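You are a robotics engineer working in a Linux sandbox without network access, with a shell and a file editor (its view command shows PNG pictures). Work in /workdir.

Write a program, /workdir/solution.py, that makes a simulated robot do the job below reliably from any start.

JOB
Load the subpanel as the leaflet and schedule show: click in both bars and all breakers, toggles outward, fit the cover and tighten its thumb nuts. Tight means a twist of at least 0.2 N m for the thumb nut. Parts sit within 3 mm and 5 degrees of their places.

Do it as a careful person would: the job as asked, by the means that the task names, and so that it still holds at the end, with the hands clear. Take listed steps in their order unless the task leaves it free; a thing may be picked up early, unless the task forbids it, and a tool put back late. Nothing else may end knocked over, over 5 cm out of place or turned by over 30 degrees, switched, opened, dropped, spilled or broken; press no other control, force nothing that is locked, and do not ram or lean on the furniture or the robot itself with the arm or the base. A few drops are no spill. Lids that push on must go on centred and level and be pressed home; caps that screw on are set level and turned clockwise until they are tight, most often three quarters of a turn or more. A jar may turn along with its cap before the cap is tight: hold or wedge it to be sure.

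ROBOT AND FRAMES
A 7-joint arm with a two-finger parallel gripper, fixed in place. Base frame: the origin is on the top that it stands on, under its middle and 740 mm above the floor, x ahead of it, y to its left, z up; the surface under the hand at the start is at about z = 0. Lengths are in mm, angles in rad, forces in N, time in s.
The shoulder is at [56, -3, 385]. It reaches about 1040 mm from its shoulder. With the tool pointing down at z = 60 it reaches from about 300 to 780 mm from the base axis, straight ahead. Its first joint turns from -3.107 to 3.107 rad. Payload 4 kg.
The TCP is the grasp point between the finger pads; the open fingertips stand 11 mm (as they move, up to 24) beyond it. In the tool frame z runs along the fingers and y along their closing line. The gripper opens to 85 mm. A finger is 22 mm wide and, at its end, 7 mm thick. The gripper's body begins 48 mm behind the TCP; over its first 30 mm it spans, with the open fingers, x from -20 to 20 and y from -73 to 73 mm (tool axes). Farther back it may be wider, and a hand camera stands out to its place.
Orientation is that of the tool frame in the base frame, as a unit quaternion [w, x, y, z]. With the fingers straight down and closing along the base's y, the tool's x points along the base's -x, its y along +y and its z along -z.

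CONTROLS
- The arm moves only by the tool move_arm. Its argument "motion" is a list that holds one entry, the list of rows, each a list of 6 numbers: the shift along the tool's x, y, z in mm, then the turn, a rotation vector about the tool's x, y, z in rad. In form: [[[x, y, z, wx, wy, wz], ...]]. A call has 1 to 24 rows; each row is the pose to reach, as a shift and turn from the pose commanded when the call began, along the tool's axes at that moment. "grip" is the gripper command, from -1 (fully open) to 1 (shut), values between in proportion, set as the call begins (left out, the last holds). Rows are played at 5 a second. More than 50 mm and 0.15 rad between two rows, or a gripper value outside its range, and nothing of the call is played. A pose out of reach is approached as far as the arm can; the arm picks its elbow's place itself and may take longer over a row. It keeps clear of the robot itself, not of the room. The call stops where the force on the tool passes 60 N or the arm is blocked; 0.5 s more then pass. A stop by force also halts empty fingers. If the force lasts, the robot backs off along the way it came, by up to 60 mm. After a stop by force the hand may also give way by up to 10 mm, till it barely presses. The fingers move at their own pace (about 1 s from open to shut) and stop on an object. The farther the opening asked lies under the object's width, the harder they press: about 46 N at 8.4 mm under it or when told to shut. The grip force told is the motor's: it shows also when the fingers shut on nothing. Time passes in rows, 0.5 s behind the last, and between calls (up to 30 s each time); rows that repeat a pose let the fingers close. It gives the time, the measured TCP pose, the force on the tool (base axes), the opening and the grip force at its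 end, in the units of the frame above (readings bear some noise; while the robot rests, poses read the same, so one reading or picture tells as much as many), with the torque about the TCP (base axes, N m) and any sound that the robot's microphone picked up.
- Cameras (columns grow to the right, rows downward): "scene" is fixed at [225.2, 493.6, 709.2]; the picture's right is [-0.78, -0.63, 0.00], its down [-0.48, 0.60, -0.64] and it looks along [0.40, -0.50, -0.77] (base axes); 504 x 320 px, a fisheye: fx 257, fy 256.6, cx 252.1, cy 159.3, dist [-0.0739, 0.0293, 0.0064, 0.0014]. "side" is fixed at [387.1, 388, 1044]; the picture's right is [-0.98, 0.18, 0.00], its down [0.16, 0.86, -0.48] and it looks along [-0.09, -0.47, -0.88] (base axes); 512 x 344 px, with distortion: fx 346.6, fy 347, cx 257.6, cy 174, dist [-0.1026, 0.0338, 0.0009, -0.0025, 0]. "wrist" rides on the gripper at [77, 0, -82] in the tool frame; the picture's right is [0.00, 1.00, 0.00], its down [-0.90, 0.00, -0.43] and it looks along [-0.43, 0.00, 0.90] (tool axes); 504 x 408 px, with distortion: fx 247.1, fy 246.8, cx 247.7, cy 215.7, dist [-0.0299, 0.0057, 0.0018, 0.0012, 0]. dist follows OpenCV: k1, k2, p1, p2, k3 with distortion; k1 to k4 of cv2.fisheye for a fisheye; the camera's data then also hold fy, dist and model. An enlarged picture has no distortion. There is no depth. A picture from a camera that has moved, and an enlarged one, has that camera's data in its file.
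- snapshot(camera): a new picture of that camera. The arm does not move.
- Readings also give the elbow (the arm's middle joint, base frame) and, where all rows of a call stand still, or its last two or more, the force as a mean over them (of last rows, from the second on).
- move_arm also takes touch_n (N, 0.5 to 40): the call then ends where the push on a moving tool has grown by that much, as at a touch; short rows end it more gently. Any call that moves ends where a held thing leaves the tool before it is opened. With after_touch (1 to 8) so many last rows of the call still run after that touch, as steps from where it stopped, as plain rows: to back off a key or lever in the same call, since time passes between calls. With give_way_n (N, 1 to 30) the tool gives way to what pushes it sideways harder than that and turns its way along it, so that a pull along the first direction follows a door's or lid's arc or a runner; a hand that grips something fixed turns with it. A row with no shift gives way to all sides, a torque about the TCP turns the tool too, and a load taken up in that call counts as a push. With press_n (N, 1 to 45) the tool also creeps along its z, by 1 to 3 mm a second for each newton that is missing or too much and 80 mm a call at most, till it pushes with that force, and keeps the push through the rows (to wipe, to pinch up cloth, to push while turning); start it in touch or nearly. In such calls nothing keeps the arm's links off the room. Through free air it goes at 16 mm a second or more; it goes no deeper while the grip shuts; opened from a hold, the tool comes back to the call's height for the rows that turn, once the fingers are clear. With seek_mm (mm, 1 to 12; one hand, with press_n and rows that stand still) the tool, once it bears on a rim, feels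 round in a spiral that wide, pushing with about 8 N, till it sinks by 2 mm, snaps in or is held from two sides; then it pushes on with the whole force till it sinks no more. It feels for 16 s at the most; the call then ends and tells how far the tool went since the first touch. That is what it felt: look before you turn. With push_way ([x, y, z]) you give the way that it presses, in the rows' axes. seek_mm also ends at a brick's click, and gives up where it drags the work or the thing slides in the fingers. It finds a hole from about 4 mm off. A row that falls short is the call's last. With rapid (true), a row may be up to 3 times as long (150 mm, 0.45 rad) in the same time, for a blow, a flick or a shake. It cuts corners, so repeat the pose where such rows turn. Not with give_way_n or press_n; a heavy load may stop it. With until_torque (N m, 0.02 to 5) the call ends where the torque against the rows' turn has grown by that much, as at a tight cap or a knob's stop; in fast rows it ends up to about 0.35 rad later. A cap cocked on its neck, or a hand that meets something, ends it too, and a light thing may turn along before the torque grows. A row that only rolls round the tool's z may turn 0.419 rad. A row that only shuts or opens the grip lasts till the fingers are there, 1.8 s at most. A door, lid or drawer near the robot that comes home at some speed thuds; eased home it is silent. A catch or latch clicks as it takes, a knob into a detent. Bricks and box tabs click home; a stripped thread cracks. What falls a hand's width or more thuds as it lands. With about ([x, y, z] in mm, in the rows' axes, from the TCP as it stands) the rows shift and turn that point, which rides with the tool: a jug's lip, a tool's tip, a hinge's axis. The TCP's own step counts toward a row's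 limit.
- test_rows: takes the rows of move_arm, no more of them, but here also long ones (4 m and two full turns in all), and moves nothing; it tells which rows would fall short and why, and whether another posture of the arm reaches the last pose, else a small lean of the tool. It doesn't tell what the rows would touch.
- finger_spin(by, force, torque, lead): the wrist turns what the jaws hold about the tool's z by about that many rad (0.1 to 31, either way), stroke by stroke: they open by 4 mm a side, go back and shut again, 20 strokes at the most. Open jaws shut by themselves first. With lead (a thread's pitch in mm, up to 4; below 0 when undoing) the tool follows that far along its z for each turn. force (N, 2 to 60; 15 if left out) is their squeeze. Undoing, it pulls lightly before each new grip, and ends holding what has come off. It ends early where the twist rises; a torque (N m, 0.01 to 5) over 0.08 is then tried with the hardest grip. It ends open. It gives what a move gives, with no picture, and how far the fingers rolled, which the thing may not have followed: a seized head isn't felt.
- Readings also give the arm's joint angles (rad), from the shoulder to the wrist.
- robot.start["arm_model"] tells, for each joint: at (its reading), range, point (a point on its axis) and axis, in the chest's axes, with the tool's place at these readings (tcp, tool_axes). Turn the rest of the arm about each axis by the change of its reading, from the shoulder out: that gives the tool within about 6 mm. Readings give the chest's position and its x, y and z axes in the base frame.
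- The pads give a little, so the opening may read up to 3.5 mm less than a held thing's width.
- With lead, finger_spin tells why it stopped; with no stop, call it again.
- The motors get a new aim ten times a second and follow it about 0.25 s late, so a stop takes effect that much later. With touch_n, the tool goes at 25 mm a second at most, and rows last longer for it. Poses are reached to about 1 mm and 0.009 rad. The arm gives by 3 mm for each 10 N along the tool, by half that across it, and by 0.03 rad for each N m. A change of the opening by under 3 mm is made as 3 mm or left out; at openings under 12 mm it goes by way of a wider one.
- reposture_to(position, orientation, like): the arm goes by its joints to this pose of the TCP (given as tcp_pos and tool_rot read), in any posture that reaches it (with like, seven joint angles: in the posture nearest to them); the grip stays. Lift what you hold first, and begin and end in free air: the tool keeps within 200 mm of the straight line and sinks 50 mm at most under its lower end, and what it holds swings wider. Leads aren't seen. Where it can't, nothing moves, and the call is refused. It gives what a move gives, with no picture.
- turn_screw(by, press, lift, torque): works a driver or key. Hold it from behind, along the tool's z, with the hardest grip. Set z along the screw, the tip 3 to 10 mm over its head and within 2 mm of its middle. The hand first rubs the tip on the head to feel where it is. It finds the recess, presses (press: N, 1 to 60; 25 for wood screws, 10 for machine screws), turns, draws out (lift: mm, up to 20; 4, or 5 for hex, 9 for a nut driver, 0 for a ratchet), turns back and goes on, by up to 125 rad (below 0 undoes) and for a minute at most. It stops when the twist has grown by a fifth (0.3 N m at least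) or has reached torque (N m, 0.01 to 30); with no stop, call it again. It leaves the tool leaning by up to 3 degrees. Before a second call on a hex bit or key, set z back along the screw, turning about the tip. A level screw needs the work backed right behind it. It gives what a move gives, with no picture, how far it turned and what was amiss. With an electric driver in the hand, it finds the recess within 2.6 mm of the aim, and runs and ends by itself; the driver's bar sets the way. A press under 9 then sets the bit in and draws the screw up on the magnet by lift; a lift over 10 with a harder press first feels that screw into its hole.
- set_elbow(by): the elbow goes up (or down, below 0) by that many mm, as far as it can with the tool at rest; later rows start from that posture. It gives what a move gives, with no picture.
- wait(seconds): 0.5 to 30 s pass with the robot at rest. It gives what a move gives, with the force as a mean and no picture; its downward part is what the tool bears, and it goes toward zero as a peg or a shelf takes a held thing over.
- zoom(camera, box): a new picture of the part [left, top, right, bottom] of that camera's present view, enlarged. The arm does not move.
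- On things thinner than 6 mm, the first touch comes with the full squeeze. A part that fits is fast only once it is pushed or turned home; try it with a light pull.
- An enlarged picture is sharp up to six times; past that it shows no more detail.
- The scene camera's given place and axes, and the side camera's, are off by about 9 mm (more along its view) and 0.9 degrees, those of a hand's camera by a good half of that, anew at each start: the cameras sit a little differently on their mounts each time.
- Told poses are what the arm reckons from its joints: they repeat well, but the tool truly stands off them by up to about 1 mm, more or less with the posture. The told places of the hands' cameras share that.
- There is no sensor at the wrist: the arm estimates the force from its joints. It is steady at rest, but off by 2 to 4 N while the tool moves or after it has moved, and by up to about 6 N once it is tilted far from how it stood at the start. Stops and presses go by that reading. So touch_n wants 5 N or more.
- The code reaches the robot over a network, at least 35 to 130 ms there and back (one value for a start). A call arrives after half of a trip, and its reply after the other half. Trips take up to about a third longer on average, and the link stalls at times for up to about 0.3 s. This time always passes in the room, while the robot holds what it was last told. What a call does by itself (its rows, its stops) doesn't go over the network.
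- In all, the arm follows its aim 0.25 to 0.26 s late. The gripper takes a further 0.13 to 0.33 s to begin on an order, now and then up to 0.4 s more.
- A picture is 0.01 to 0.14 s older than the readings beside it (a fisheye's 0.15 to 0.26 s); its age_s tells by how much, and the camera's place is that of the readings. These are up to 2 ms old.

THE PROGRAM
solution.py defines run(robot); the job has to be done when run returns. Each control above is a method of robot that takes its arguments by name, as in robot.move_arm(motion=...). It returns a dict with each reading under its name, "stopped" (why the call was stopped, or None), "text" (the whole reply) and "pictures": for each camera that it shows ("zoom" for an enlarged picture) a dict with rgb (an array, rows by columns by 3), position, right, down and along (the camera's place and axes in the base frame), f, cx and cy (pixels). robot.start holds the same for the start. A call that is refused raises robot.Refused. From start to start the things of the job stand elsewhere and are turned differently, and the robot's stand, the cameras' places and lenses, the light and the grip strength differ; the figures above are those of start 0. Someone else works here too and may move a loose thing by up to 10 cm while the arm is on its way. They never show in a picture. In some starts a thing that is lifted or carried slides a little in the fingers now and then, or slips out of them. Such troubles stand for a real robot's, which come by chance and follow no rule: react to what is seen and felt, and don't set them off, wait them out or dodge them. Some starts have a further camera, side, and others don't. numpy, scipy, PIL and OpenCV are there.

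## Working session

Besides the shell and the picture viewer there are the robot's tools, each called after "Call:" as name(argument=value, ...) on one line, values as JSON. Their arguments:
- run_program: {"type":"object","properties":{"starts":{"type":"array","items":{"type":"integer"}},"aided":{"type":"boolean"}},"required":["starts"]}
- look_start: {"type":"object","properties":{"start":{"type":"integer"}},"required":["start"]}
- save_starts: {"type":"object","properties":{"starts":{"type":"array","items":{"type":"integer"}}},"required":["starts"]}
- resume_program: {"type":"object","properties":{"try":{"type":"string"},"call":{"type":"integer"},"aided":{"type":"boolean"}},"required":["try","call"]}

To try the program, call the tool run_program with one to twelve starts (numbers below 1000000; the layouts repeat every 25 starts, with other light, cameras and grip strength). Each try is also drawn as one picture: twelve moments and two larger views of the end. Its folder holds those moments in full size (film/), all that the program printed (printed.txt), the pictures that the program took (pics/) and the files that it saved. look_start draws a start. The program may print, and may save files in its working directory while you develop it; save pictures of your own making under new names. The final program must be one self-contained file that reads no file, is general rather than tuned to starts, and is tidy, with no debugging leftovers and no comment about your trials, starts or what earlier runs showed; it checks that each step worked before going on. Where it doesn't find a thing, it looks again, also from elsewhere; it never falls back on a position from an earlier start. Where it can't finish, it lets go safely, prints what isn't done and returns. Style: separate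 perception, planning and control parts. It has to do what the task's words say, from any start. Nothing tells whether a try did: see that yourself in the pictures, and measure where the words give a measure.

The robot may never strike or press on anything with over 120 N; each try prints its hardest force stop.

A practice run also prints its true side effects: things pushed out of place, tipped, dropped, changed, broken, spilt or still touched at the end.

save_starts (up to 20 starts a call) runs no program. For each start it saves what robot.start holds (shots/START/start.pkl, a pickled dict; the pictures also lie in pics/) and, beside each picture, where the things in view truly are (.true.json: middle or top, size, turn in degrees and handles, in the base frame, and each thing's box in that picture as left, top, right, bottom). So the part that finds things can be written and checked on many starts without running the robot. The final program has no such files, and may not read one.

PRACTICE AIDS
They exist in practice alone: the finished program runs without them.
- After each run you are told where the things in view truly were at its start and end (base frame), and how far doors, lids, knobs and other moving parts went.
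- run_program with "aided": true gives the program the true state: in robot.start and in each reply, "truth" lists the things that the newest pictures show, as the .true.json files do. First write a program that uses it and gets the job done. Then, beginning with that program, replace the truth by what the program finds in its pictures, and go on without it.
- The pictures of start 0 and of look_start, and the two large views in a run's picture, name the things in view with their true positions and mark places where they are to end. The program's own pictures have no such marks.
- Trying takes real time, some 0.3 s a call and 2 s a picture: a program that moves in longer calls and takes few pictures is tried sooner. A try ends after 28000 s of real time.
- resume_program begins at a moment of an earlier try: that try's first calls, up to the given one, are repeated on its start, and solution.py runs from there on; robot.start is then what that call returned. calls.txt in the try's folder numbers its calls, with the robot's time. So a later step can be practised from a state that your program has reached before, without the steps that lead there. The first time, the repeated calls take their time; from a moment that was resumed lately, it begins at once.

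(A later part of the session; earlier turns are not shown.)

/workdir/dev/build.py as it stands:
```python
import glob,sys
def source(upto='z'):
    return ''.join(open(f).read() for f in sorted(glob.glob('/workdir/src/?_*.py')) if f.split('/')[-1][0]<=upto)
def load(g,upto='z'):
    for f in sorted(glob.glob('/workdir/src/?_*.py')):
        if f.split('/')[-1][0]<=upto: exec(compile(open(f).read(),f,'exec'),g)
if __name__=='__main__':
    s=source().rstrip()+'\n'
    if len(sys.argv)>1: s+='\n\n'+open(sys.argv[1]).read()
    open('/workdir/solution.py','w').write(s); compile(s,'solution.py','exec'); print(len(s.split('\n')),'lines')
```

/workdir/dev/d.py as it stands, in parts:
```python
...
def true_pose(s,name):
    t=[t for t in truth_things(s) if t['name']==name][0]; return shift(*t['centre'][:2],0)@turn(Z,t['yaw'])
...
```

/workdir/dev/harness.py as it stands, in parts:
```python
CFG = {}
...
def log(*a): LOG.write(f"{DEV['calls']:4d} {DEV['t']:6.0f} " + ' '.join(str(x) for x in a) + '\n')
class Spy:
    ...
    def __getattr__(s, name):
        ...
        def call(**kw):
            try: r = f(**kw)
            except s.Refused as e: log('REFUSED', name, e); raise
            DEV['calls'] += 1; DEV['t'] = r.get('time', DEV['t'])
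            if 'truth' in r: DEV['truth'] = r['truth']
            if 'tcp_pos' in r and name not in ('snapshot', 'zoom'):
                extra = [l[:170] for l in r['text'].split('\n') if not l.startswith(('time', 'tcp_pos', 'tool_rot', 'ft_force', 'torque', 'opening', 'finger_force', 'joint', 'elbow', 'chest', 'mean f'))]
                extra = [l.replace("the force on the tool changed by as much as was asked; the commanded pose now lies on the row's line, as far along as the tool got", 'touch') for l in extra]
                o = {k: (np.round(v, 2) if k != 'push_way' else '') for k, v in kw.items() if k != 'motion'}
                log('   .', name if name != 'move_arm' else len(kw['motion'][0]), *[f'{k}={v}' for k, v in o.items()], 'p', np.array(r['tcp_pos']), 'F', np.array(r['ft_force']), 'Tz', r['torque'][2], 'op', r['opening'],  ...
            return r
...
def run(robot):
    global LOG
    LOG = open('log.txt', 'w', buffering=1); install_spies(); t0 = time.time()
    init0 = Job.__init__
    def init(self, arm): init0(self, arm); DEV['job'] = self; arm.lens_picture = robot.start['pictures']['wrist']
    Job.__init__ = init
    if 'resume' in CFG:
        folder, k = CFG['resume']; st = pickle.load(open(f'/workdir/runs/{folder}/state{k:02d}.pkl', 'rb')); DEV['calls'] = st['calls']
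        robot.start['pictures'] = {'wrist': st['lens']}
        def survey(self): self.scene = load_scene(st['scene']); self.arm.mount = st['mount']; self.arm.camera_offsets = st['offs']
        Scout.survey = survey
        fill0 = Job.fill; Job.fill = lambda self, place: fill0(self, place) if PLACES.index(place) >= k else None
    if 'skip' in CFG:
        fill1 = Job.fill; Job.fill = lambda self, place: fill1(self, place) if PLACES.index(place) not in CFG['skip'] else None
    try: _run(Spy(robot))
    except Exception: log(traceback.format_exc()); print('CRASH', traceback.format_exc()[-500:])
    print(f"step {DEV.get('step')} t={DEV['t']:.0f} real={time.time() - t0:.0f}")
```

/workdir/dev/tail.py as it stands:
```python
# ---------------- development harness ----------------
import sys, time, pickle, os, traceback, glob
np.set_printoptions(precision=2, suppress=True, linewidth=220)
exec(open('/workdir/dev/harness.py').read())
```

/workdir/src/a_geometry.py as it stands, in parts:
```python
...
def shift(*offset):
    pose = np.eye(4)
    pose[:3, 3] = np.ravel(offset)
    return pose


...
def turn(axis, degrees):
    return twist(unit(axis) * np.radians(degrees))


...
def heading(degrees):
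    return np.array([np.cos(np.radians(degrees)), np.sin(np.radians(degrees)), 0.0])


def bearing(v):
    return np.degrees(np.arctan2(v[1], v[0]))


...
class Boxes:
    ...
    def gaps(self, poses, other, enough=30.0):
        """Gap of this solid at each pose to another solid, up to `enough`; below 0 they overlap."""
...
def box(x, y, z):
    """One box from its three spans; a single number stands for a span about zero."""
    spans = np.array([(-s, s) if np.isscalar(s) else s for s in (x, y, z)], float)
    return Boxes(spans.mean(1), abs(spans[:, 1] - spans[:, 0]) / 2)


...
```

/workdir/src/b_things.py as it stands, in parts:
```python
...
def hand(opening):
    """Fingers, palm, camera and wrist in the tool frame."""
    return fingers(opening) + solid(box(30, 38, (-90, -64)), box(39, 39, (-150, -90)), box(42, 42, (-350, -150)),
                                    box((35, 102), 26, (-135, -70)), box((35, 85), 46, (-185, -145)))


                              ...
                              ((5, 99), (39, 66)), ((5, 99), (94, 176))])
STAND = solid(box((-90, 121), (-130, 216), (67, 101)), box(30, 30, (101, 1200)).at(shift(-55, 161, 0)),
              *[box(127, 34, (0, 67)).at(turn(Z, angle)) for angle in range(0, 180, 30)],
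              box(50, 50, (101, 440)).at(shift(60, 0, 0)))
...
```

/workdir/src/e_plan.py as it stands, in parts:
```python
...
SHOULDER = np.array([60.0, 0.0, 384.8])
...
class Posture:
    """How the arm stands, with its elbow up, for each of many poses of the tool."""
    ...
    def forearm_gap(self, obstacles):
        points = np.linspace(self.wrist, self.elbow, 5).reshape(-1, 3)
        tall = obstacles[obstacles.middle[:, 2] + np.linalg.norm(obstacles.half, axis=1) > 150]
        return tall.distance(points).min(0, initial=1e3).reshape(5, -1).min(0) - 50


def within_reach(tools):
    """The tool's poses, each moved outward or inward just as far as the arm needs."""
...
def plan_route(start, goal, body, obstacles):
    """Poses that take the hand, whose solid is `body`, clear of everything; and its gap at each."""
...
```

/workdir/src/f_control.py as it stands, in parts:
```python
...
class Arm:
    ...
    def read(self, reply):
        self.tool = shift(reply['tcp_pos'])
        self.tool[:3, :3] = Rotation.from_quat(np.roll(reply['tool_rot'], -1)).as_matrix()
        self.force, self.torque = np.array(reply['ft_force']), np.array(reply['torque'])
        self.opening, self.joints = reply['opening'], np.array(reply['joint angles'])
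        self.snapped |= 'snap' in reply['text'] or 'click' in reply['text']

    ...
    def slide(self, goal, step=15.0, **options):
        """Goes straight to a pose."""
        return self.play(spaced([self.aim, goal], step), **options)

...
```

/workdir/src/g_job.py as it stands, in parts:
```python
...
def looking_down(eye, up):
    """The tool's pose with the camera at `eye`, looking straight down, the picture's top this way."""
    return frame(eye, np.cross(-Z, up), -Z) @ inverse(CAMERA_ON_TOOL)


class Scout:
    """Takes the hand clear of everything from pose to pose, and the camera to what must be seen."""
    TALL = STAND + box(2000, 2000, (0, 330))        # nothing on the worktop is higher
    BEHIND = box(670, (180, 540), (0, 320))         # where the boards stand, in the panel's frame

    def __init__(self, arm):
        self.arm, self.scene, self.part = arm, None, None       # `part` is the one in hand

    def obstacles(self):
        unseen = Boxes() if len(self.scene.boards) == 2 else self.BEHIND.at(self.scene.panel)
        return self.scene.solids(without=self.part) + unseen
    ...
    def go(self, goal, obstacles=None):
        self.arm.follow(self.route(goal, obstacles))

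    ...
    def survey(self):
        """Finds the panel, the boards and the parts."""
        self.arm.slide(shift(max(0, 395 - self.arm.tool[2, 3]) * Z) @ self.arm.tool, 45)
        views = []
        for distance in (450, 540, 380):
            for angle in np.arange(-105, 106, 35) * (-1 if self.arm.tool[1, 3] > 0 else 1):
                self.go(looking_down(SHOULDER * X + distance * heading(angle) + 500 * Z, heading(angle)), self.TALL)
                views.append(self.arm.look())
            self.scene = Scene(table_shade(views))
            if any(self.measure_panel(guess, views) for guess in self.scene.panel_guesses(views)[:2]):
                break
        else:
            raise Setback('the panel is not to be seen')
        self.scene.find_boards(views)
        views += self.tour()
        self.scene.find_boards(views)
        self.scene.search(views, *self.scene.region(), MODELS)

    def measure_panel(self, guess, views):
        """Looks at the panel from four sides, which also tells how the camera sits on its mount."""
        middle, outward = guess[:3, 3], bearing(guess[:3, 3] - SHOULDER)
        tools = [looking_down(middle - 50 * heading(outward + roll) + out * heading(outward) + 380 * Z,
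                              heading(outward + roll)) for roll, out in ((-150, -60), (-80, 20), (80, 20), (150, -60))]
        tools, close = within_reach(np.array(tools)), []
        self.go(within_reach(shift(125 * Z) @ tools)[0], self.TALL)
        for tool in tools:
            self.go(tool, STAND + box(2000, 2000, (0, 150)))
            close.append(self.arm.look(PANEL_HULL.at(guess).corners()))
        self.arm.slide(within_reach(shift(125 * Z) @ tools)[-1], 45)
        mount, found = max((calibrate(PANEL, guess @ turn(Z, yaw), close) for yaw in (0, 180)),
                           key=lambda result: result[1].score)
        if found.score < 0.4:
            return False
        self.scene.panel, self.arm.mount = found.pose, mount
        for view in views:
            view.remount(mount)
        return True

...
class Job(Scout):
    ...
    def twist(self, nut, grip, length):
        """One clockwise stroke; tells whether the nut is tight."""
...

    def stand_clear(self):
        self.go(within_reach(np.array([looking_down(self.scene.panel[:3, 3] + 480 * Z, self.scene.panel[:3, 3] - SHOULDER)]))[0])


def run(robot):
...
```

Call:
run_program(starts=[0,1,2,8], aided=true)

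```text
start 0: the program ran to its end; ended at 15 s after 13 calls; force stops 0; side effects: none; picture: runs/016_start0/film.png
truly, at the start (base frame, mm): subpanel middle [189.0, -269.0, 42.0], turned -134.0 degrees; panel cover middle [-114.0, -476.0, 9.0], turned -161.0 degrees; neutral bar middle [151.0, -709.0, 7.0], turned -55.0 degrees; ground bar middle [150.0, -606.0, 9.0], turned -62.0 degrees; dryer breaker middle [521.0, -146.0, 25.0], turned -44.0 degrees; fifteen amp breaker middle [222.0, 45.0, 12.0], turned -141.0 degrees; ground fault breaker middle [167.0, -35.0, 34.0], turned -137.0 degrees; fifteen amp breaker middle [666.0, -42.0, 12.0], turned -61.0 degrees; fifteen amp breaker middle [456.0, -41.0, 12.0], turned 80.0 degrees; ground fault breaker middle [439.0, -201.0, 12.0], turned -20.0 degrees; twenty amp breaker middle [518.0, 168.0, 12.0], turned 100.0 degrees; arc fault breaker middle [592.0, 98.0, 12.0], turned 166.0 degrees; twenty amp breaker middle [414.0, 47.0, 12.0], turned -48.0 degrees; range breaker middle [551.0, 1.0, 25.0], turned -46.0 degrees; arc fault breaker middle [217.0, 169.0, 12.0], turned -138.0 degrees; twenty amp breaker middle [326.0, -86.0, 12.0], turned 126.0 degrees
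truly, at the end (base frame, mm): subpanel middle [189.0, -269.0, 42.0], turned -134.0 degrees; panel cover middle [-114.0, -476.0, 9.0], turned -161.0 degrees; neutral bar middle [151.0, -709.0, 7.0], turned -55.0 degrees; ground bar middle [150.0, -606.0, 9.0], turned -62.0 degrees; dryer breaker middle [521.0, -146.0, 25.0], turned -44.0 degrees; fifteen amp breaker middle [222.0, 45.0, 12.0], turned -141.0 degrees; ground fault breaker middle [167.0, -35.0, 34.0], turned -137.0 degrees; fifteen amp breaker middle [666.0, -42.0, 12.0], turned -61.0 degrees; fifteen amp breaker middle [456.0, -41.0, 12.0], turned 80.0 degrees; ground fault breaker middle [439.0, -201.0, 12.0], turned -20.0 degrees; twenty amp breaker middle [518.0, 168.0, 12.0], turned 100.0 degrees; arc fault breaker middle [592.0, 98.0, 12.0], turned 166.0 degrees; twenty amp breaker middle [414.0, 47.0, 12.0], turned -48.0 degrees; range breaker middle [551.0, 1.0, 25.0], turned -46.0 degrees; arc fault breaker middle [217.0, 169.0, 12.0], turned -138.0 degrees; twenty amp breaker middle [326.0, -86.0, 12.0], turned 126.0 degrees
Stopped: no clear route. Not done: neutral bar (left holder); ground bar (right holder); dryer breaker (left column, place 1); 15 A breaker (left column, place 2); ground fault breaker (left column, place 3); 15 A breaker (left column, place 4); 15 A breaker (left column, place 5); ground fault breaker (left column, place 6); 20 A breaker (right column, place 1); arc fault breaker (right column, place 2); 20 A breaker (right column, place 3); range breaker (right column, place 4); arc fault breaker (right column, place 5); 20 A breaker (right column, place 6); cover (on the studs); thumb nut (back stud); thumb nut (front stud)
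CRASH Traceback (most recent call last):
  File "<string>", line 95, in run
  File "solution.py", line 1810, in run
    job.stand_clear()
    ~~~~~~~~~~~~~~~^^
  File "solution.py", line 1798, in stand_clear
    self.go(within_reach(np.array([looking_down(self.scene.panel[:3, 3] + 480 * Z, self.scene.panel[:3, 3] - SHOULDER)]))[0])
                                                ^^^^^^^^^^^^^^^^
AttributeError: 'NoneType' object has no attribute 'panel'

step None t=15 real=10

start 1: the program ran to its end; ended at 1 s after 1 calls; force stops 0; side effects: none; picture: runs/016_start1/film.png
truly, at the start (base frame, mm): subpanel middle [283.0, 60.0, 42.0], turned -91.0 degrees; panel cover middle [187.0, -303.0, 9.0], turned -116.0 degrees; neutral bar middle [472.0, -81.0, 7.0], turned 0.0 degrees; ground bar middle [672.0, -261.0, 7.0], turned 152.0 degrees; dryer breaker middle [309.0, 483.0, 25.0], turned 42.0 degrees; fifteen amp breaker middle [363.0, 352.0, 12.0], turned 92.0 degrees; ground fault breaker middle [81.0, 314.0, 12.0], turned 136.0 degrees; fifteen amp breaker middle [492.0, 176.0, 12.0], turned -88.0 degrees; fifteen amp breaker middle [186.0, 522.0, 12.0], turned 74.0 degrees; ground fault breaker middle [480.0, 373.0, 12.0], turned 79.0 degrees; twenty amp breaker middle [468.0, 268.0, 12.0], turned 9.0 degrees; arc fault breaker middle [224.0, 362.0, 12.0], turned -45.0 degrees; twenty amp breaker middle [432.0, 500.0, 12.0], turned 106.0 degrees; range breaker middle [324.0, 592.0, 25.0], turned -22.0 degrees; arc fault breaker middle [228.0, 258.0, 12.0], turned 9.0 degrees; twenty amp breaker middle [488.0, 61.0, 12.0], turned 138.0 degrees
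truly, at the end (base frame, mm): subpanel middle [283.0, 60.0, 42.0], turned -91.0 degrees; panel cover middle [187.0, -303.0, 9.0], turned -116.0 degrees; neutral bar middle [472.0, -81.0, 7.0], turned 0.0 degrees; ground bar middle [672.0, -261.0, 7.0], turned 152.0 degrees; dryer breaker middle [309.0, 483.0, 25.0], turned 42.0 degrees; fifteen amp breaker middle [363.0, 352.0, 12.0], turned 92.0 degrees; ground fault breaker middle [81.0, 314.0, 12.0], turned 136.0 degrees; fifteen amp breaker middle [492.0, 176.0, 12.0], turned -88.0 degrees; fifteen amp breaker middle [186.0, 522.0, 12.0], turned 74.0 degrees; ground fault breaker middle [480.0, 373.0, 12.0], turned 79.0 degrees; twenty amp breaker middle [468.0, 268.0, 12.0], turned 9.0 degrees; arc fault breaker middle [224.0, 362.0, 12.0], turned -45.0 degrees; twenty amp breaker middle [432.0, 500.0, 12.0], turned 106.0 degrees; range breaker middle [324.0, 592.0, 25.0], turned -22.0 degrees; arc fault breaker middle [228.0, 258.0, 12.0], turned 9.0 degrees; twenty amp breaker middle [488.0, 61.0, 12.0], turned 138.0 degrees
Stopped: no clear route. Not done: neutral bar (left holder); ground bar (right holder); dryer breaker (left column, place 1); 15 A breaker (left column, place 2); ground fault breaker (left column, place 3); 15 A breaker (left column, place 4); 15 A breaker (left column, place 5); ground fault breaker (left column, place 6); 20 A breaker (right column, place 1); arc fault breaker (right column, place 2); 20 A breaker (right column, place 3); range breaker (right column, place 4); arc fault breaker (right column, place 5); 20 A breaker (right column, place 6); cover (on the studs); thumb nut (back stud); thumb nut (front stud)
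CRASH Traceback (most recent call last):
  File "<string>", line 95, in run
  File "solution.py", line 1810, in run
    job.stand_clear()
    ~~~~~~~~~~~~~~~^^
  File "solution.py", line 1798, in stand_clear
    self.go(within_reach(np.array([looking_down(self.scene.panel[:3, 3] + 480 * Z, self.scene.panel[:3, 3] - SHOULDER)]))[0])
                                                ^^^^^^^^^^^^^^^^
AttributeError: 'NoneType' object has no attribute 'panel'

step None t=1 real=1

start 2: the program ran to its end; ended at 1 s after 1 calls; force stops 0; side effects: none; picture: runs/016_start2/film.png
truly, at the start (base frame, mm): subpanel middle [298.0, 144.0, 42.0], turned -90.0 degrees; panel cover middle [240.0, -202.0, 9.0], turned -90.0 degrees; neutral bar middle [422.0, -106.0, 7.0], turned -152.0 degrees; ground bar middle [655.0, -95.0, 7.0], turned 84.0 degrees; dryer breaker middle [474.0, 482.0, 34.0], turned -68.0 degrees; fifteen amp breaker middle [209.0, 475.0, 34.0], turned 69.0 degrees; ground fault breaker middle [144.0, 355.0, 12.0], turned 124.0 degrees; fifteen amp breaker middle [28.0, 397.0, 12.0], turned -43.0 degrees; fifteen amp breaker middle [91.0, 592.0, 12.0], turned 44.0 degrees; ground fault breaker middle [473.0, 587.0, 12.0], turned -84.0 degrees; twenty amp breaker middle [312.0, 452.0, 12.0], turned 11.0 degrees; arc fault breaker middle [294.0, 351.0, 12.0], turned -102.0 degrees; twenty amp breaker middle [378.0, 555.0, 12.0], turned -79.0 degrees; range breaker middle [408.0, 694.0, 25.0], turned -19.0 degrees; arc fault breaker middle [438.0, 360.0, 12.0], turned 149.0 degrees; twenty amp breaker middle [197.0, 616.0, 12.0], turned -33.0 degrees
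truly, at the end (base frame, mm): subpanel middle [298.0, 144.0, 42.0], turned -90.0 degrees; panel cover middle [240.0, -202.0, 9.0], turned -90.0 degrees; neutral bar middle [422.0, -106.0, 7.0], turned -152.0 degrees; ground bar middle [655.0, -95.0, 7.0], turned 84.0 degrees; dryer breaker middle [474.0, 482.0, 34.0], turned -68.0 degrees; fifteen amp breaker middle [209.0, 475.0, 34.0], turned 69.0 degrees; ground fault breaker middle [144.0, 355.0, 12.0], turned 124.0 degrees; fifteen amp breaker middle [28.0, 397.0, 12.0], turned -43.0 degrees; fifteen amp breaker middle [91.0, 592.0, 12.0], turned 44.0 degrees; ground fault breaker middle [473.0, 587.0, 12.0], turned -84.0 degrees; twenty amp breaker middle [312.0, 452.0, 12.0], turned 11.0 degrees; arc fault breaker middle [294.0, 351.0, 12.0], turned -102.0 degrees; twenty amp breaker middle [378.0, 555.0, 12.0], turned -79.0 degrees; range breaker middle [408.0, 694.0, 25.0], turned -19.0 degrees; arc fault breaker middle [438.0, 360.0, 12.0], turned 149.0 degrees; twenty amp breaker middle [197.0, 616.0, 12.0], turned -33.0 degrees
Stopped: no clear route. Not done: neutral bar (left holder); ground bar (right holder); dryer breaker (left column, place 1); 15 A breaker (left column, place 2); ground fault breaker (left column, place 3); 15 A breaker (left column, place 4); 15 A breaker (left column, place 5); ground fault breaker (left column, place 6); 20 A breaker (right column, place 1); arc fault breaker (right column, place 2); 20 A breaker (right column, place 3); range breaker (right column, place 4); arc fault breaker (right column, place 5); 20 A breaker (right column, place 6); cover (on the studs); thumb nut (back stud); thumb nut (front stud)
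CRASH Traceback (most recent call last):
  File "<string>", line 95, in run
  File "solution.py", line 1810, in run
    job.stand_clear()
    ~~~~~~~~~~~~~~~^^
  File "solution.py", line 1798, in stand_clear
    self.go(within_reach(np.array([looking_down(self.scene.panel[:3, 3] + 480 * Z, self.scene.panel[:3, 3] - SHOULDER)]))[0])
                                                ^^^^^^^^^^^^^^^^
AttributeError: 'NoneType' object has no attribute 'panel'

step None t=1 real=1

start 8: the program ran to its end; ended at 1 s after 1 calls; force stops 0; side effects: none; picture: runs/016_start8/film.png
truly, at the start (base frame, mm): subpanel middle [310.0, 100.0, 42.0], turned -90.0 degrees; panel cover middle [254.0, -234.0, 9.0], turned -92.0 degrees; neutral bar middle [469.0, -1.0, 7.0], turned 7.0 degrees; ground bar middle [503.0, -310.0, 7.0], turned -79.0 degrees; dryer breaker middle [370.0, 407.0, 25.0], turned -4.0 degrees; fifteen amp breaker middle [284.0, 457.0, 34.0], turned -88.0 degrees; ground fault breaker middle [96.0, 306.0, 12.0], turned -78.0 degrees; fifteen amp breaker middle [240.0, 633.0, 12.0], turned -148.0 degrees; fifteen amp breaker middle [200.0, 503.0, 12.0], turned -44.0 degrees; ground fault breaker middle [462.0, 301.0, 12.0], turned 42.0 degrees; twenty amp breaker middle [486.0, 587.0, 12.0], turned -151.0 degrees; arc fault breaker middle [88.0, 418.0, 12.0], turned -173.0 degrees; twenty amp breaker middle [350.0, 561.0, 12.0], turned -99.0 degrees; range breaker middle [491.0, 477.0, 25.0], turned 100.0 degrees; arc fault breaker middle [212.0, 317.0, 12.0], turned 119.0 degrees; twenty amp breaker middle [360.0, 286.0, 12.0], turned 33.0 degrees
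truly, at the end (base frame, mm): subpanel middle [310.0, 100.0, 42.0], turned -90.0 degrees; panel cover middle [254.0, -234.0, 9.0], turned -92.0 degrees; neutral bar middle [469.0, -1.0, 7.0], turned 7.0 degrees; ground bar middle [503.0, -310.0, 7.0], turned -79.0 degrees; dryer breaker middle [370.0, 407.0, 25.0], turned -4.0 degrees; fifteen amp breaker middle [284.0, 457.0, 34.0], turned -88.0 degrees; ground fault breaker middle [96.0, 306.0, 12.0], turned -78.0 degrees; fifteen amp breaker middle [240.0, 633.0, 12.0], turned -148.0 degrees; fifteen amp breaker middle [200.0, 503.0, 12.0], turned -44.0 degrees; ground fault breaker middle [462.0, 301.0, 12.0], turned 42.0 degrees; twenty amp breaker middle [486.0, 587.0, 12.0], turned -151.0 degrees; arc fault breaker middle [88.0, 418.0, 12.0], turned -173.0 degrees; twenty amp breaker middle [350.0, 561.0, 12.0], turned -99.0 degrees; range breaker middle [491.0, 477.0, 25.0], turned 100.0 degrees; arc fault breaker middle [212.0, 317.0, 12.0], turned 119.0 degrees; twenty amp breaker middle [360.0, 286.0, 12.0], turned 33.0 degrees
Stopped: no clear route. Not done: neutral bar (left holder); ground bar (right holder); dryer breaker (left column, place 1); 15 A breaker (left column, place 2); ground fault breaker (left column, place 3); 15 A breaker (left column, place 4); 15 A breaker (left column, place 5); ground fault breaker (left column, place 6); 20 A breaker (right column, place 1); arc fault breaker (right column, place 2); 20 A breaker (right column, place 3); range breaker (right column, place 4); arc fault breaker (right column, place 5); 20 A breaker (right column, place 6); cover (on the studs); thumb nut (back stud); thumb nut (front stud)
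CRASH Traceback (most recent call last):
  File "<string>", line 95, in run
  File "solution.py", line 1810, in run
    job.stand_clear()
    ~~~~~~~~~~~~~~~^^
  File "solution.py", line 1798, in stand_clear
    self.go(within_reach(np.array([looking_down(self.scene.panel[:3, 3] + 480 * Z, self.scene.panel[:3, 3] - SHOULDER)]))[0])
                                                ^^^^^^^^^^^^^^^^
AttributeError: 'NoneType' object has no attribute 'panel'

step None t=1 real=1
```

```bash
cd /workdir; cat runs/016_start0/log.txt | cut -c1-200 | head -16; cat > dev/t1.py <<'E'
from d import *
for T in (shift(543,-3,395)@turn(Y,180), looking_down(SHOULDER*X+450*heading(105)+500*Z,heading(105))):
    p=Posture(T); print(T[:3,3],p.span,p.joints,p.roll,p.reachable,p.forearm_gap(Scout.TALL),hand(85).gaps(T,Scout.TALL))
E
python dev/t1.py
```

```text
   0      0    pic wide
   1      1    . 2 p [ 324.9 -389.   395.4] F [ 0.2 -0.7 -1.9] Tz 0.08 op 85.2 q [-0.9  0.4  0.1  1.4 -0.   1.4 -2.1]
   2      4    . 11 p [ -48.  -400.7  393.2] F [ 0.9  0.4 -0.4] Tz -0.09 op 85.2 q [-1.6 -0.   0.2  2.  -0.   0.7  0. ]
   3      4    pic wide
   4      6    . 6 p [ 201.8 -391.4  393.1] F [-0.9  1.1 -1.1] Tz -0.02 op 85.2 q [-1.3  0.  -0.1  2.  -0.   0.7  0. ]
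   5      6    pic wide
   6      8    . 6 p [ 400.7 -237.2  393.5] F [-1.1 -0.3 -0.4] Tz 0.15 op 85.2 q [-0.9  0.  -0.3  2.   0.   0.7 -0. ]
   7      8    pic wide
   8     10    . 6 p [474.8   0.3 394. ] F [ 0.4 -0.2 -1. ] Tz 0.09 op 85.2 q [-0.6  0.  -0.6  2.   0.   0.7 -0. ]
   9     10    pic wide
  10     13    . 6 p [400.9 237.3 394. ] F [ 1.4  0.3 -0.1] Tz 0.26 op 85.2 q [-0.2  0.  -0.8  2.   0.   0.7  0. ]
  11     13    pic wide
  12     15    . 6 p [201.3 389.5 394. ] F [ 2.4  1.6 -1.1] Tz 0.13 op 85.2 q [ 0.1  0.  -1.1  2.   0.1  0.7 -0. ]
  13     15    pic wide
  13     15    noroute
  13     15 Traceback (most recent call last):
[543.  -3. 395.] [579.23] [[-0.01  0.43  0.    1.34 -0.    1.37 -3.14]] [-3.14] [False] [241.69] [30.]
[-47.57 401.45 393.43] [403.39] [[ 1.83 -0.01 -0.    2.01 -0.    0.69  0.  ]] [-0.] [ True] [-16.99] [17.48]
```

```bash
cd /workdir; for s in 1 8 20; do awk '{print $1,$(NF-6),$(NF-5),$(NF-4),$(NF-3),$(NF-2),$(NF-1),$NF}' runs/015_start$s/log.txt | grep '^\[' ; done | paste - - - | column -t | head -14; python - <<'E'
import pickle
for s in range(25): print(s,pickle.load(open(f'/workdir/shots/{s}/start.pkl','rb'))['joint angles'],end='; ')
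E
```

```text
0 [-0.941, 0.463, 0.054, 1.562, -0.026, 1.117, -2.142]; 1 [0.541, 0.478, -0.162, 1.358, 0.079, 1.312, 2.436]; 2 [1.613, 0.426, -0.11, 1.538, 0.047, 1.182, 1.408]; 3 [1.201, 0.59, 0.003, 1.415, -0.002, 1.136, 1.944]; 4 [-0.098, 0.607, -0.712, 1.532, 0.419, 1.159, 2.445]; 5 [0.661, 0.401, -0.141, 1.491, 0.058, 1.253, 2.33]; 6 [-0.562, 0.735, -0.972, 1.546, 0.635, 1.203, 2.618]; 7 [0.679, 0.874, 1.454, 1.55, -0.869, 1.494, -2.342]; 8 [0.318, 0.543, -0.417, 1.459, 0.229, 1.187, 2.375]; 9 [-0.539, 0.709, -0.986, 1.513, 0.611, 1.248, 2.611]; 10 [1.318, 0.407, -0.103, 1.632, 0.045, 1.107, 1.71]; 11 [0.346, 0.476, 0.895, 1.548, -0.38, 1.299, -2.545]; 12 [1.038, 0.302, -0.103, 1.772, 0.035, 1.068, 1.986]; 13 [1.436, 0.379, -0.148, 1.705, 0.065, 1.061, 1.538]; 14 [0.234, 0.496, -0.457, 1.379, 0.218, 1.318, 2.442]; 15 [-0.054, 0.534, 0.592, 1.536, -0.316, 1.166, -2.435]; 16 [0.562, 0.466, -0.183, 1.735, 0.101, 0.949, 2.356]; 17 [-0.002, 0.353, -0.693, 1.689, 0.239, 1.187, 2.389]; 18 [1.347, 0.464, -0.178, 1.677, 0.094, 1.007, 1.583]; 19 [1.047, 0.332, -0.063, 1.611, 0.023, 1.197, 2.026]; 20 [0.728, 0.435, -0.166, 1.826, 0.089, 0.888, 2.208]; 21 [-0.524, 0.721, -1.005, 1.518, 0.628, 1.248, 2.573]; 22 [1.286, 0.309, -0.054, 1.618, 0.017, 1.215, 1.796]; 23 [1.164, 0.463, -0.077, 1.445, 0.035, 1.234, 1.897]; 24 [-0.625, 0.768, -1.206, 1.438, 0.717, 1.419, 2.552]; bash: column: command not found
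awk: cmd. line:1: (FILENAME=runs/015_start1/log.txt FNR=23) fatal: attempt to access field -5
awk: cmd. line:1: (FILENAME=runs/015_start8/log.txt FNR=23) fatal: attempt to access field -5
awk: cmd. line:1: (FILENAME=runs/015_start20/log.txt FNR=23) fatal: attempt to access field -5
```

```bash
cd /workdir; for s in 1 20; do grep '^\[' runs/015_start$s/log.txt | sed 's/ t=.*gf=[0-9.]*//' | cut -c1-70; done
```

```text
[r105] 1.54 0.01 -0.28 2.01 -0.00 0.69 0.01
[r70] 1.19 -0.00 -0.02 2.01 -0.01 0.68 0.02
[r35] 0.85 -0.01 0.24 2.02 -0.01 0.68 0.01
[r0] 0.51 -0.03 0.51 2.03 0.02 0.68 -0.01
[r-35] 0.17 -0.03 0.77 2.04 0.04 0.68 -0.03
[r-70] -0.05 -0.07 1.14 2.04 0.12 0.68 -0.09
[r-105] -0.40 -0.16 1.31 2.05 0.30 0.70 -0.27
[p-80] 1.01 0.24 -0.05 2.21 0.45 1.01 -2.50
[p-150] 0.73 0.38 0.24 1.99 0.04 1.21 -2.87
[p80] -0.97 0.29 -0.53 2.19 -0.29 0.95 2.30
[p150] -0.59 0.49 -0.76 1.97 0.15 1.22 2.62
[r105] 1.51 0.00 -0.32 2.01 -0.00 0.69 0.01
[r70] 1.16 -0.01 -0.06 2.02 -0.00 0.68 0.00
[r35] 0.82 -0.01 0.21 2.02 -0.00 0.69 0.01
[r0] 0.48 -0.02 0.48 2.03 0.02 0.68 -0.01
[r-35] 0.14 -0.04 0.75 2.04 0.04 0.68 -0.03
[r-70] -0.18 -0.05 1.02 2.04 0.08 0.69 -0.07
[r-105] -0.47 -0.13 1.28 2.04 0.23 0.70 -0.20
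[p-80] 1.20 0.30 -0.07 2.12 0.48 1.02 -2.43
[p-150] 0.96 0.45 0.19 1.87 0.05 1.26 -2.86
[p80] -0.84 0.45 -0.90 2.10 -0.09 0.91 1.97
[p150] -0.39 0.69 -1.04 1.85 0.34 1.32 2.37
```

```bash
cd /workdir; python - <<'E'
s=open('src/g_job.py').read()
s=s.replace("""        self.arm.slide(shift(max(0, 395 - self.arm.tool[2, 3]) * Z) @ self.arm.tool, 45)
""","""        self.arm.slide(shift(max(0, 395 - self.arm.tool[2, 3]) * Z) @ self.arm.tool @ twist(self.arm.joints[6] / 3 * Z), 45)
""")
s=s.replace("np.arange(-105, 106, 35) * (-1 if self.arm.tool[1, 3] > 0 else 1)","np.linspace(-105, 93, 7)[::-1 if self.arm.tool[1, 3] > 0 else 1]")
s=s.replace("TALL = STAND + box(2000, 2000, (0, 330))  ","TALL = STAND + box(2000, 2000, (0, 325))  ")
s=s.replace("""    def stand_clear(self):
""","""    def stand_clear(self):
        if self.scene is None or self.scene.panel is None:
            return
""")
open('src/g_job.py','w').write(s)
s=open('src/b_things.py').read()
s=s.replace("box(30, 30, (101, 1200))","box(22, 22, (101, 1200))")
open('src/b_things.py','w').write(s)
s=open('dev/harness.py').read()
s=s.replace("'q', np.array(r['joint angles']).round(1), *extra","'q', np.array(r['joint angles']).round(1), 'el', round(r['elbow'][2]), *extra")
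s=s.replace("    LOG = open('log.txt', 'w', buffering=1);","    globals()['print'] = lambda *a: (log('PRINT', *a), sys.stdout.write(' '.join(map(str, a))[:CFG.get('cut', 150)] + '\\n'))\n    LOG = open('log.txt', 'w', buffering=1);")
open('dev/harness.py','w').write(s)
E
python dev/build.py dev/tail.py
cat > dev/t1.py <<'E'
from d import *
for s in range(25):
  tool=looking_down(SHOULDER*X+450*heading(93)+500*Z,heading(93)); out=[]
  guess=true_pose(s,'subpanel'); middle, outward = guess[:3, 3], bearing(guess[:3, 3] - SHOULDER)
  tools = [looking_down(middle - 50 * heading(outward + roll) + out * heading(outward) + 380 * Z, heading(outward + roll)) for roll, out in ((-150, -60), (-80, 20), (80, 20), (150, -60))]
  tools=within_reach(np.array(tools))
  for g,ob in [(looking_down(SHOULDER*X+450*heading(a)+500*Z,heading(a)),Scout.TALL) for a in (60,-105)]+[(within_reach(shift(125 * Z) @ tools)[0],Scout.TALL)]+[(t,STAND + box(2000, 2000, (0, 150))) for t in tools]:
    try: out.append(len(plan_route(tool,g,hand(85),ob)))
    except Setback: out.append(('X',Posture(g).joints.round(1),Posture(g).roll.round(2)))
    tool=g
  print(s,out,end=' ')
E
python dev/t1.py
```

```text
1819 lines
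0 [1, 1, ('X', array([[-0.9,  0.3,  0. ,  1.6,  0.1,  1.7, -2.9]]), array([-2.76])), ('X', array([[-0.9,  0.5,  0. ,  1.8,  0.1,  1.3, -2.9]]), array([-2.8])), 1, 1, ('X', array([[-1.4,  0.5,  0. ,  1.8, -0.1,  1.3,  2.9]]), array([2.8]))] 1 [1, 1, ('X', array([[ 0.6,  0.2,  0. ,  1.8,  0.1,  1.6, -2.9]]), array([-2.83])), ('X', array([[ 0.6,  0.4,  0. ,  2. ,  0.1,  1.2, -3. ]]), array([-2.87])), 1, 1, ('X', array([[-0. ,  0.4,  0. ,  2. , -0.1,  1.2,  3. ]]), array([2.87]))] 2 [1, 1, ('X', array([[ 0.8,  0.3,  0. ,  1.6,  0.1,  1.6, -2.9]]), array([-2.78])), ('X', array([[ 0.8,  0.5,  0. ,  1.8,  0.1,  1.3, -2.9]]), array([-2.82])), 1, 1, ('X', array([[ 0.3,  0.5,  0. ,  1.8, -0.1,  1.3,  2.9]]), array([2.82]))] 3 [1, 1, ('X', array([[ 0.5,  0.2,  0. ,  1.7,  0.1,  1.6, -2.9]]), array([-2.82])), ('X', array([[ 0.5,  0.4,  0. ,  2. ,  0.1,  1.2, -3. ]]), array([-2.86])), 1, 1, ('X', array([[-0.1,  0.4,  0. ,  2. , -0.1,  1.2,  3. ]]), array([2.86]))] 4 [1, 1, ('X', array([[ 1. ,  0.5,  0. ,  1.4,  0.1,  1.7, -2.8]]), array([-2.72])), ('X', array([[ 1. ,  0.6,  0. ,  1.6,  0.1,  1.4, -2.9]]), array([-2.76])), 1, 1, ('X', array([[ 0.6,  0.6,  0. ,  1.6, -0.1,  1.4,  2.9]]), array([2.76]))] 5 [1, 1, ('X', array([[ 0.6,  0.3,  0. ,  1.6,  0.1,  1.6, -2.9]]), array([-2.79])), ('X', array([[ 0.6,  0.4,  0. ,  1.9,  0.1,  1.3, -2.9]]), array([-2.83])), 1, 1, ('X', array([[ 0.1,  0.4,  0. ,  1.9, -0.1,  1.3,  2.9]]), array([2.83]))] 6 [1, 1, ('X', array([[ 0.8,  0.3,  0. ,  1.7,  0.1,  1.6, -2.9]]), array([-2.79])), ('X', array([[ 0.8,  0.4,  0. ,  1.9,  0.1,  1.3, -2.9]]), array([-2.83])), 1, 1, ('X', array([[ 0.3,  0.4,  0. ,  1.9, -0.1,  1.3,  2.9]]), array([2.83]))] 7 [1, 1, ('X', array([[ 0.8,  0.3,  0. ,  1.6,  0.1,  1.7, -2.9]]), array([-2.78])), ('X', array([[ 0.8,  0.5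,  0. ,  1.8,  0.1,  1.3, -2.9]]), array([-2.82])), 1, 1, ('X', array([[ 0.3,  0.5,  0. ,  1.8, -0.1,  1.3,  2.9]]), array([2.82]))] 8 [1, 1, ('X', array([[ 0.6,  0.3,  0. ,  1.6,  0.1,  1.6, -2.9]]), array([-2.79])), ('X', array([[ 0.6,  0.4,  0. ,  1.9,  0.1,  1.3, -2.9]]), array([-2.83])), 1, 1, ('X', array([[ 0.1,  0.4,  0. ,  1.9, -0.1,  1.3,  2.9]]), array([2.83]))] 9 [1, 1, ('X', array([[ 0.8,  0.2,  0. ,  1.7,  0.1,  1.6, -2.9]]), array([-2.83])), ('X', array([[ 0.8,  0.4,  0. ,  2. ,  0.1,  1.2, -3. ]]), array([-2.86])), 1, 1, ('X', array([[ 0.2,  0.4,  0. ,  2. , -0.1,  1.2,  3. ]]), array([2.86]))] 10 [1, 1, ('X', array([[ 0.8,  0.3,  0. ,  1.6,  0.1,  1.7, -2.9]]), array([-2.77])), ('X', array([[ 0.8,  0.5,  0. ,  1.8,  0.1,  1.3, -2.9]]), array([-2.81])), 1, 1, ('X', array([[ 0.3,  0.5,  0. ,  1.8, -0.1,  1.3,  2.9]]), array([2.81]))] 11 [1, 1, ('X', array([[-0.5,  0.3,  0. ,  1.6,  0.1,  1.7, -2.9]]), array([-2.76])), ('X', array([[-0.5,  0.5,  0. ,  1.8,  0.1,  1.3, -2.9]]), array([-2.8])), 1, 1, ('X', array([[-1. ,  0.5,  0. ,  1.8, -0.1,  1.3,  2.9]]), array([2.8]))] 12 [1, 1, ('X', array([[ 0.8,  0.3,  0. ,  1.6,  0.1,  1.7, -2.9]]), array([-2.77])), ('X', array([[ 0.8,  0.5,  0. ,  1.8,  0.1,  1.3, -2.9]]), array([-2.81])), 1, 1, ('X', array([[ 0.3,  0.5,  0. ,  1.8, -0.1,  1.3,  2.9]]), array([2.81]))] 13 [1, 1, ('X', array([[ 1. ,  0.5,  0. ,  1.4,  0.1,  1.7, -2.8]]), array([-2.72])), ('X', array([[ 1. ,  0.6,  0. ,  1.6,  0.1,  1.4, -2.9]]), array([-2.76])), 1, 1, ('X', array([[ 0.6,  0.6,  0. ,  1.6, -0.1,  1.4,  2.9]]), array([2.76]))] 14 [1, 1, ('X', array([[ 1.1,  0.4,  0. ,  1.4,  0.1,  1.7, -2.9]]), array([-2.74])), ('X', array([[ 1.1,  0.6,  0. ,  1.7,  0.1,  1.4, -2.9]]), array([-2.78])), 1, 1, ('X', array([[ 0.6,  0.6,  0. ,  1.7, -0.1,  1.4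,  2.9]]), array([2.78]))] 15 [1, 1, ('X', array([[ 0. ,  0.3,  0. ,  1.6,  0.1,  1.7, -2.9]]), array([-2.76])), ('X', array([[ 0. ,  0.5,  0. ,  1.8,  0.1,  1.3, -2.9]]), array([-2.8])), 1, 1, ('X', array([[-0.5,  0.5,  0. ,  1.8, -0.1,  1.3,  2.9]]), array([2.8]))] 16 [1, 1, ('X', array([[ 0.9,  0.4,  0. ,  1.5,  0.1,  1.7, -2.9]]), array([-2.75])), ('X', array([[ 0.9,  0.5,  0. ,  1.7,  0.1,  1.3, -2.9]]), array([-2.79])), 1, 1, ('X', array([[ 0.4,  0.5,  0. ,  1.7, -0.1,  1.3,  2.9]]), array([2.79]))] 17 [1, 1, ('X', array([[ 1. ,  0.5,  0. ,  1.4,  0.1,  1.7, -2.8]]), array([-2.72])), ('X', array([[ 1. ,  0.6,  0. ,  1.6,  0.1,  1.4, -2.9]]), array([-2.76])), 1, 1, ('X', array([[ 0.6,  0.6,  0. ,  1.6, -0.1,  1.4,  2.9]]), array([2.76]))] 18 [1, 1, ('X', array([[ 1. ,  0.5,  0. ,  1.4,  0.1,  1.7, -2.8]]), array([-2.72])), ('X', array([[ 1. ,  0.6,  0. ,  1.6,  0.1,  1.4, -2.9]]), array([-2.76])), 1, 1, ('X', array([[ 0.6,  0.6,  0. ,  1.6, -0.1,  1.4,  2.9]]), array([2.76]))] 19 [1, 1, ('X', array([[ 0.5,  0.2,  0. ,  1.7,  0.1,  1.6, -2.9]]), array([-2.82])), ('X', array([[ 0.5,  0.4,  0. ,  2. ,  0.1,  1.2, -3. ]]), array([-2.85])), 1, 1, ('X', array([[-0.1,  0.4,  0. ,  2. , -0.1,  1.2,  3. ]]), array([2.85]))] 20 [1, 1, ('X', array([[ 0.8,  0.3,  0. ,  1.6,  0.1,  1.6, -2.9]]), array([-2.79])), ('X', array([[ 0.8,  0.4,  0. ,  1.9,  0.1,  1.3, -2.9]]), array([-2.83])), 1, 1, ('X', array([[ 0.3,  0.4,  0. ,  1.9, -0.1,  1.3,  2.9]]), array([2.83]))] 21 [1, 1, ('X', array([[ 0.8,  0.3,  0. ,  1.6,  0.1,  1.7, -2.9]]), array([-2.77])), ('X', array([[ 0.8,  0.5,  0. ,  1.8,  0.1,  1.3, -2.9]]), array([-2.81])), 1, 1, ('X', array([[ 0.3,  0.5,  0. ,  1.8, -0.1,  1.3,  2.9]]), array([2.81]))] 22 [1, 1, ('X', array([[ 0.9,  0.4,  0. ,  1.5,  0.1,  1.7, -2.9]]), array([-2.76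])), ('X', array([[ 0.9,  0.5,  0. ,  1.8,  0.1,  1.3, -2.9]]), array([-2.8])), 1, 1, ('X', array([[ 0.5,  0.5,  0. ,  1.8, -0.1,  1.3,  2.9]]), array([2.8]))] 23 [1, 1, ('X', array([[ 0.9,  0.4,  0. ,  1.5,  0.1,  1.7, -2.9]]), array([-2.76])), ('X', array([[ 0.9,  0.5,  0. ,  1.8,  0.1,  1.3, -2.9]]), array([-2.8])), 1, 1, ('X', array([[ 0.4,  0.5,  0. ,  1.8, -0.1,  1.3,  2.9]]), array([2.8]))] 24 [1, 1, ('X', array([[ 0.9,  0.3,  0. ,  1.7,  0.1,  1.6, -2.9]]), array([-2.8])), ('X', array([[ 0.9,  0.4,  0. ,  1.9,  0.1,  1.2, -3. ]]), array([-2.84])), 1, 1, ('X', array([[ 0.3,  0.4,  0. ,  1.9, -0.1,  1.2,  3. ]]), array([2.84]))] 
```

```bash
cd /workdir; sed -i 's/((-150, -60), (-80, 20), (80, 20), (150, -60))/((-130, -50), (-65, 20), (65, 20), (130, -50))/' src/g_job.py dev/t1.py; sed -i "s/out.append(('X'.*/out.append('X')/; s/print(s,out,end=' ')/print(s,''.join(map(str,out)),end=' ')/" dev/t1.py; python dev/t1.py; python dev/build.py dev/tail.py
```

```text
0 1111111 1 111X111 2 1111111 3 111X111 4 1111111 5 111X111 6 111X111 7 1111111 8 111X111 9 111X111 10 1111111 11 1111111 12 1111111 13 1111111 14 1111111 15 1111111 16 1111111 17 1111111 18 1111111 19 111X111 20 111X111 21 1111111 22 1111111 23 1111111 24 111X111 1819 lines
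```

Call:
run_program(starts=[8,1], aided=true)

```text
start 8: the program ran to its end; ended at 25 s after 16 calls; force stops 0; side effects: none; picture: runs/017_start8/film.png
truly, at the start (base frame, mm): subpanel middle [310.0, 100.0, 42.0], turned -90.0 degrees; panel cover middle [254.0, -234.0, 9.0], turned -92.0 degrees; neutral bar middle [469.0, -1.0, 7.0], turned 7.0 degrees; ground bar middle [503.0, -310.0, 7.0], turned -79.0 degrees; dryer breaker middle [370.0, 407.0, 25.0], turned -4.0 degrees; fifteen amp breaker middle [284.0, 457.0, 34.0], turned -88.0 degrees; ground fault breaker middle [96.0, 306.0, 12.0], turned -78.0 degrees; fifteen amp breaker middle [240.0, 633.0, 12.0], turned -148.0 degrees; fifteen amp breaker middle [200.0, 503.0, 12.0], turned -44.0 degrees; ground fault breaker middle [462.0, 301.0, 12.0], turned 42.0 degrees; twenty amp breaker middle [486.0, 587.0, 12.0], turned -151.0 degrees; arc fault breaker middle [88.0, 418.0, 12.0], turned -173.0 degrees; twenty amp breaker middle [350.0, 561.0, 12.0], turned -99.0 degrees; range breaker middle [491.0, 477.0, 25.0], turned 100.0 degrees; arc fault breaker middle [212.0, 317.0, 12.0], turned 119.0 degrees; twenty amp breaker middle [360.0, 286.0, 12.0], turned 33.0 degrees
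truly, at the end (base frame, mm): subpanel middle [310.0, 100.0, 42.0], turned -90.0 degrees; panel cover middle [254.0, -234.0, 9.0], turned -92.0 degrees; neutral bar middle [469.0, -1.0, 7.0], turned 7.0 degrees; ground bar middle [503.0, -310.0, 7.0], turned -79.0 degrees; dryer breaker middle [370.0, 407.0, 25.0], turned -4.0 degrees; fifteen amp breaker middle [284.0, 457.0, 34.0], turned -88.0 degrees; ground fault breaker middle [96.0, 306.0, 12.0], turned -78.0 degrees; fifteen amp breaker middle [240.0, 633.0, 12.0], turned -148.0 degrees; fifteen amp breaker middle [200.0, 503.0, 12.0], turned -44.0 degrees; ground fault breaker middle [462.0, 301.0, 12.0], turned 42.0 degrees; twenty amp breaker middle [486.0, 587.0, 12.0], turned -151.0 degrees; arc fault breaker middle [88.0, 418.0, 12.0], turned -173.0 degrees; twenty amp breaker middle [350.0, 561.0, 12.0], turned -99.0 degrees; range breaker middle [491.0, 477.0, 25.0], turned 100.0 degrees; arc fault breaker middle [212.0, 317.0, 12.0], turned 119.0 degrees; twenty amp breaker middle [360.0, 286.0, 12.0], turned 33.0 degrees
Stopped: no clear route. Not done: neutral bar (left holder); ground bar (right holder); dryer breaker (left column, place 1); 15 A breaker (left colu
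step None t=25 real=18

start 1: the program ran to its end; ended at 25 s after 16 calls; force stops 0; side effects: none; picture: runs/017_start1/film.png
truly, at the start (base frame, mm): subpanel middle [283.0, 60.0, 42.0], turned -91.0 degrees; panel cover middle [187.0, -303.0, 9.0], turned -116.0 degrees; neutral bar middle [472.0, -81.0, 7.0], turned 0.0 degrees; ground bar middle [672.0, -261.0, 7.0], turned 152.0 degrees; dryer breaker middle [309.0, 483.0, 25.0], turned 42.0 degrees; fifteen amp breaker middle [363.0, 352.0, 12.0], turned 92.0 degrees; ground fault breaker middle [81.0, 314.0, 12.0], turned 136.0 degrees; fifteen amp breaker middle [492.0, 176.0, 12.0], turned -88.0 degrees; fifteen amp breaker middle [186.0, 522.0, 12.0], turned 74.0 degrees; ground fault breaker middle [480.0, 373.0, 12.0], turned 79.0 degrees; twenty amp breaker middle [468.0, 268.0, 12.0], turned 9.0 degrees; arc fault breaker middle [224.0, 362.0, 12.0], turned -45.0 degrees; twenty amp breaker middle [432.0, 500.0, 12.0], turned 106.0 degrees; range breaker middle [324.0, 592.0, 25.0], turned -22.0 degrees; arc fault breaker middle [228.0, 258.0, 12.0], turned 9.0 degrees; twenty amp breaker middle [488.0, 61.0, 12.0], turned 138.0 degrees
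truly, at the end (base frame, mm): subpanel middle [283.0, 60.0, 42.0], turned -91.0 degrees; panel cover middle [187.0, -303.0, 9.0], turned -116.0 degrees; neutral bar middle [472.0, -81.0, 7.0], turned 0.0 degrees; ground bar middle [672.0, -261.0, 7.0], turned 152.0 degrees; dryer breaker middle [309.0, 483.0, 25.0], turned 42.0 degrees; fifteen amp breaker middle [363.0, 352.0, 12.0], turned 92.0 degrees; ground fault breaker middle [81.0, 314.0, 12.0], turned 136.0 degrees; fifteen amp breaker middle [492.0, 176.0, 12.0], turned -88.0 degrees; fifteen amp breaker middle [186.0, 522.0, 12.0], turned 74.0 degrees; ground fault breaker middle [480.0, 373.0, 12.0], turned 79.0 degrees; twenty amp breaker middle [468.0, 268.0, 12.0], turned 9.0 degrees; arc fault breaker middle [224.0, 362.0, 12.0], turned -45.0 degrees; twenty amp breaker middle [432.0, 500.0, 12.0], turned 106.0 degrees; range breaker middle [324.0, 592.0, 25.0], turned -22.0 degrees; arc fault breaker middle [228.0, 258.0, 12.0], turned 9.0 degrees; twenty amp breaker middle [488.0, 61.0, 12.0], turned 138.0 degrees
Stopped: no clear route. Not done: neutral bar (left holder); ground bar (right holder); dryer breaker (left column, place 1); 15 A breaker (left colu
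step None t=25 real=18
```

```bash
cd /workdir; cat > dev/t1.py <<'E'
from d import *
for s in (1,8):
  guess=true_pose(s,'subpanel'); middle, outward = guess[:3, 3], bearing(guess[:3, 3] - SHOULDER)
  tools = np.array([looking_down(middle - 50 * heading(outward + roll) + out * heading(outward) + 380 * Z, heading(outward + roll)) for roll, out in ((-130, -50), (-65, 20), (65, 20), (130, -50))])
  p=Posture(tools); print(p.joints,p.roll,p.span,p.reachable)
E
python dev/t1.py
```

```text
[[ 0.74  0.35  0.    2.03  0.18  1.18 -2.85]
 [ 1.16  0.14  0.    2.34  0.5   0.93 -2.39]
 [-0.63  0.14  0.    2.34 -0.5   0.93  2.39]
 [-0.22  0.35  0.    2.03 -0.18  1.18  2.85]] [-2.67 -1.88  1.88  2.67] [398.63 303.95 303.95 398.63] [False  True  True False]
[[ 0.82  0.41  0.    1.92  0.2   1.22 -2.81]
 [ 1.17  0.2   0.    2.27  0.54  0.91 -2.3 ]
 [-0.4   0.2   0.    2.27 -0.54  0.91  2.3 ]
 [-0.05  0.41  0.    1.92 -0.2   1.22  2.81]] [-2.61 -1.77  1.77  2.61] [430.07 325.64 325.64 430.07] [False  True  True False]
```

```bash
cd /workdir; sed -i 's/((-130, -50), (-65, 20), (65, 20), (130, -50))/((-115, -40), (-55, 20), (55, 20), (115, -40))/' src/g_job.py dev/t1.py;  python dev/t1.py | grep True; python dev/build.py dev/tail.py
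```

```text
 [-0.35  0.32  0.    2.08 -0.24  1.14  2.76]] [-2.52 -1.77  1.77  2.52] [383.58 275.5  275.5  383.58] [ True  True  True  True]
 [-0.17  0.38  0.    1.98 -0.26  1.17  2.71]] [-2.45 -1.63  1.63  2.45] [412.65 295.03 295.03 412.65] [ True  True  True  True]
1819 lines
```

```bash
cd /workdir; python - <<'E'
s=open('src/g_job.py').read()
old=s[s.index("        tools = [looking_down(middle - 50"):s.index("        self.go(within_reach(shift(125")]
s=s.replace(old,"""        tools = within_reach(np.array([looking_down(middle - 50 * heading(outward + roll) + 380 * Z, heading(outward + roll))
                                       for roll in range(-150, 151, 10)]))
        tools = tools[Posture(tools).strain < 0.5]
        tools, close = tools[np.linspace(0, len(tools) - 1, 4).astype(int)], []
""")
open('src/g_job.py','w').write(s)
E
cat > dev/t1.py <<'E'
from d import *
for s in range(25):
  tool=looking_down(SHOULDER*X+450*heading(93)+500*Z,heading(93)); out=[]
  guess=true_pose(s,'subpanel'); middle, outward = guess[:3, 3], bearing(guess[:3, 3] - SHOULDER)
  tools = within_reach(np.array([looking_down(middle - 50 * heading(outward + roll) + 380 * Z, heading(outward + roll)) for roll in range(-150, 151, 10)]))
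  tools = tools[Posture(tools).strain < 0.5]; n=len(tools)
  tools, close = tools[np.linspace(0, len(tools) - 1, 4).astype(int)], []
  for g,ob in [(within_reach(shift(125 * Z) @ tools)[0],Scout.TALL)]+[(t,STAND + box(2000, 2000, (0, 150))) for t in tools]:
    try: out.append(len(plan_route(tool,g,hand(85),ob)))
    except Setback: out.append('X')
    tool=g
  print(n,''.join(map(str,out)),end=' ')
E
python dev/t1.py; python dev/build.py dev/tail.py
```

```text
25 11111 19 11111 25 11111 23 11111 27 11111 25 11111 25 11111 25 11111 25 11111 23 11111 25 11111 25 11111 25 11111 27 11111 27 11111 25 11111 27 11111 27 11111 27 11111 25 11111 25 11111 25 11111 25 11111 25 11111 25 11111 1820 lines
```

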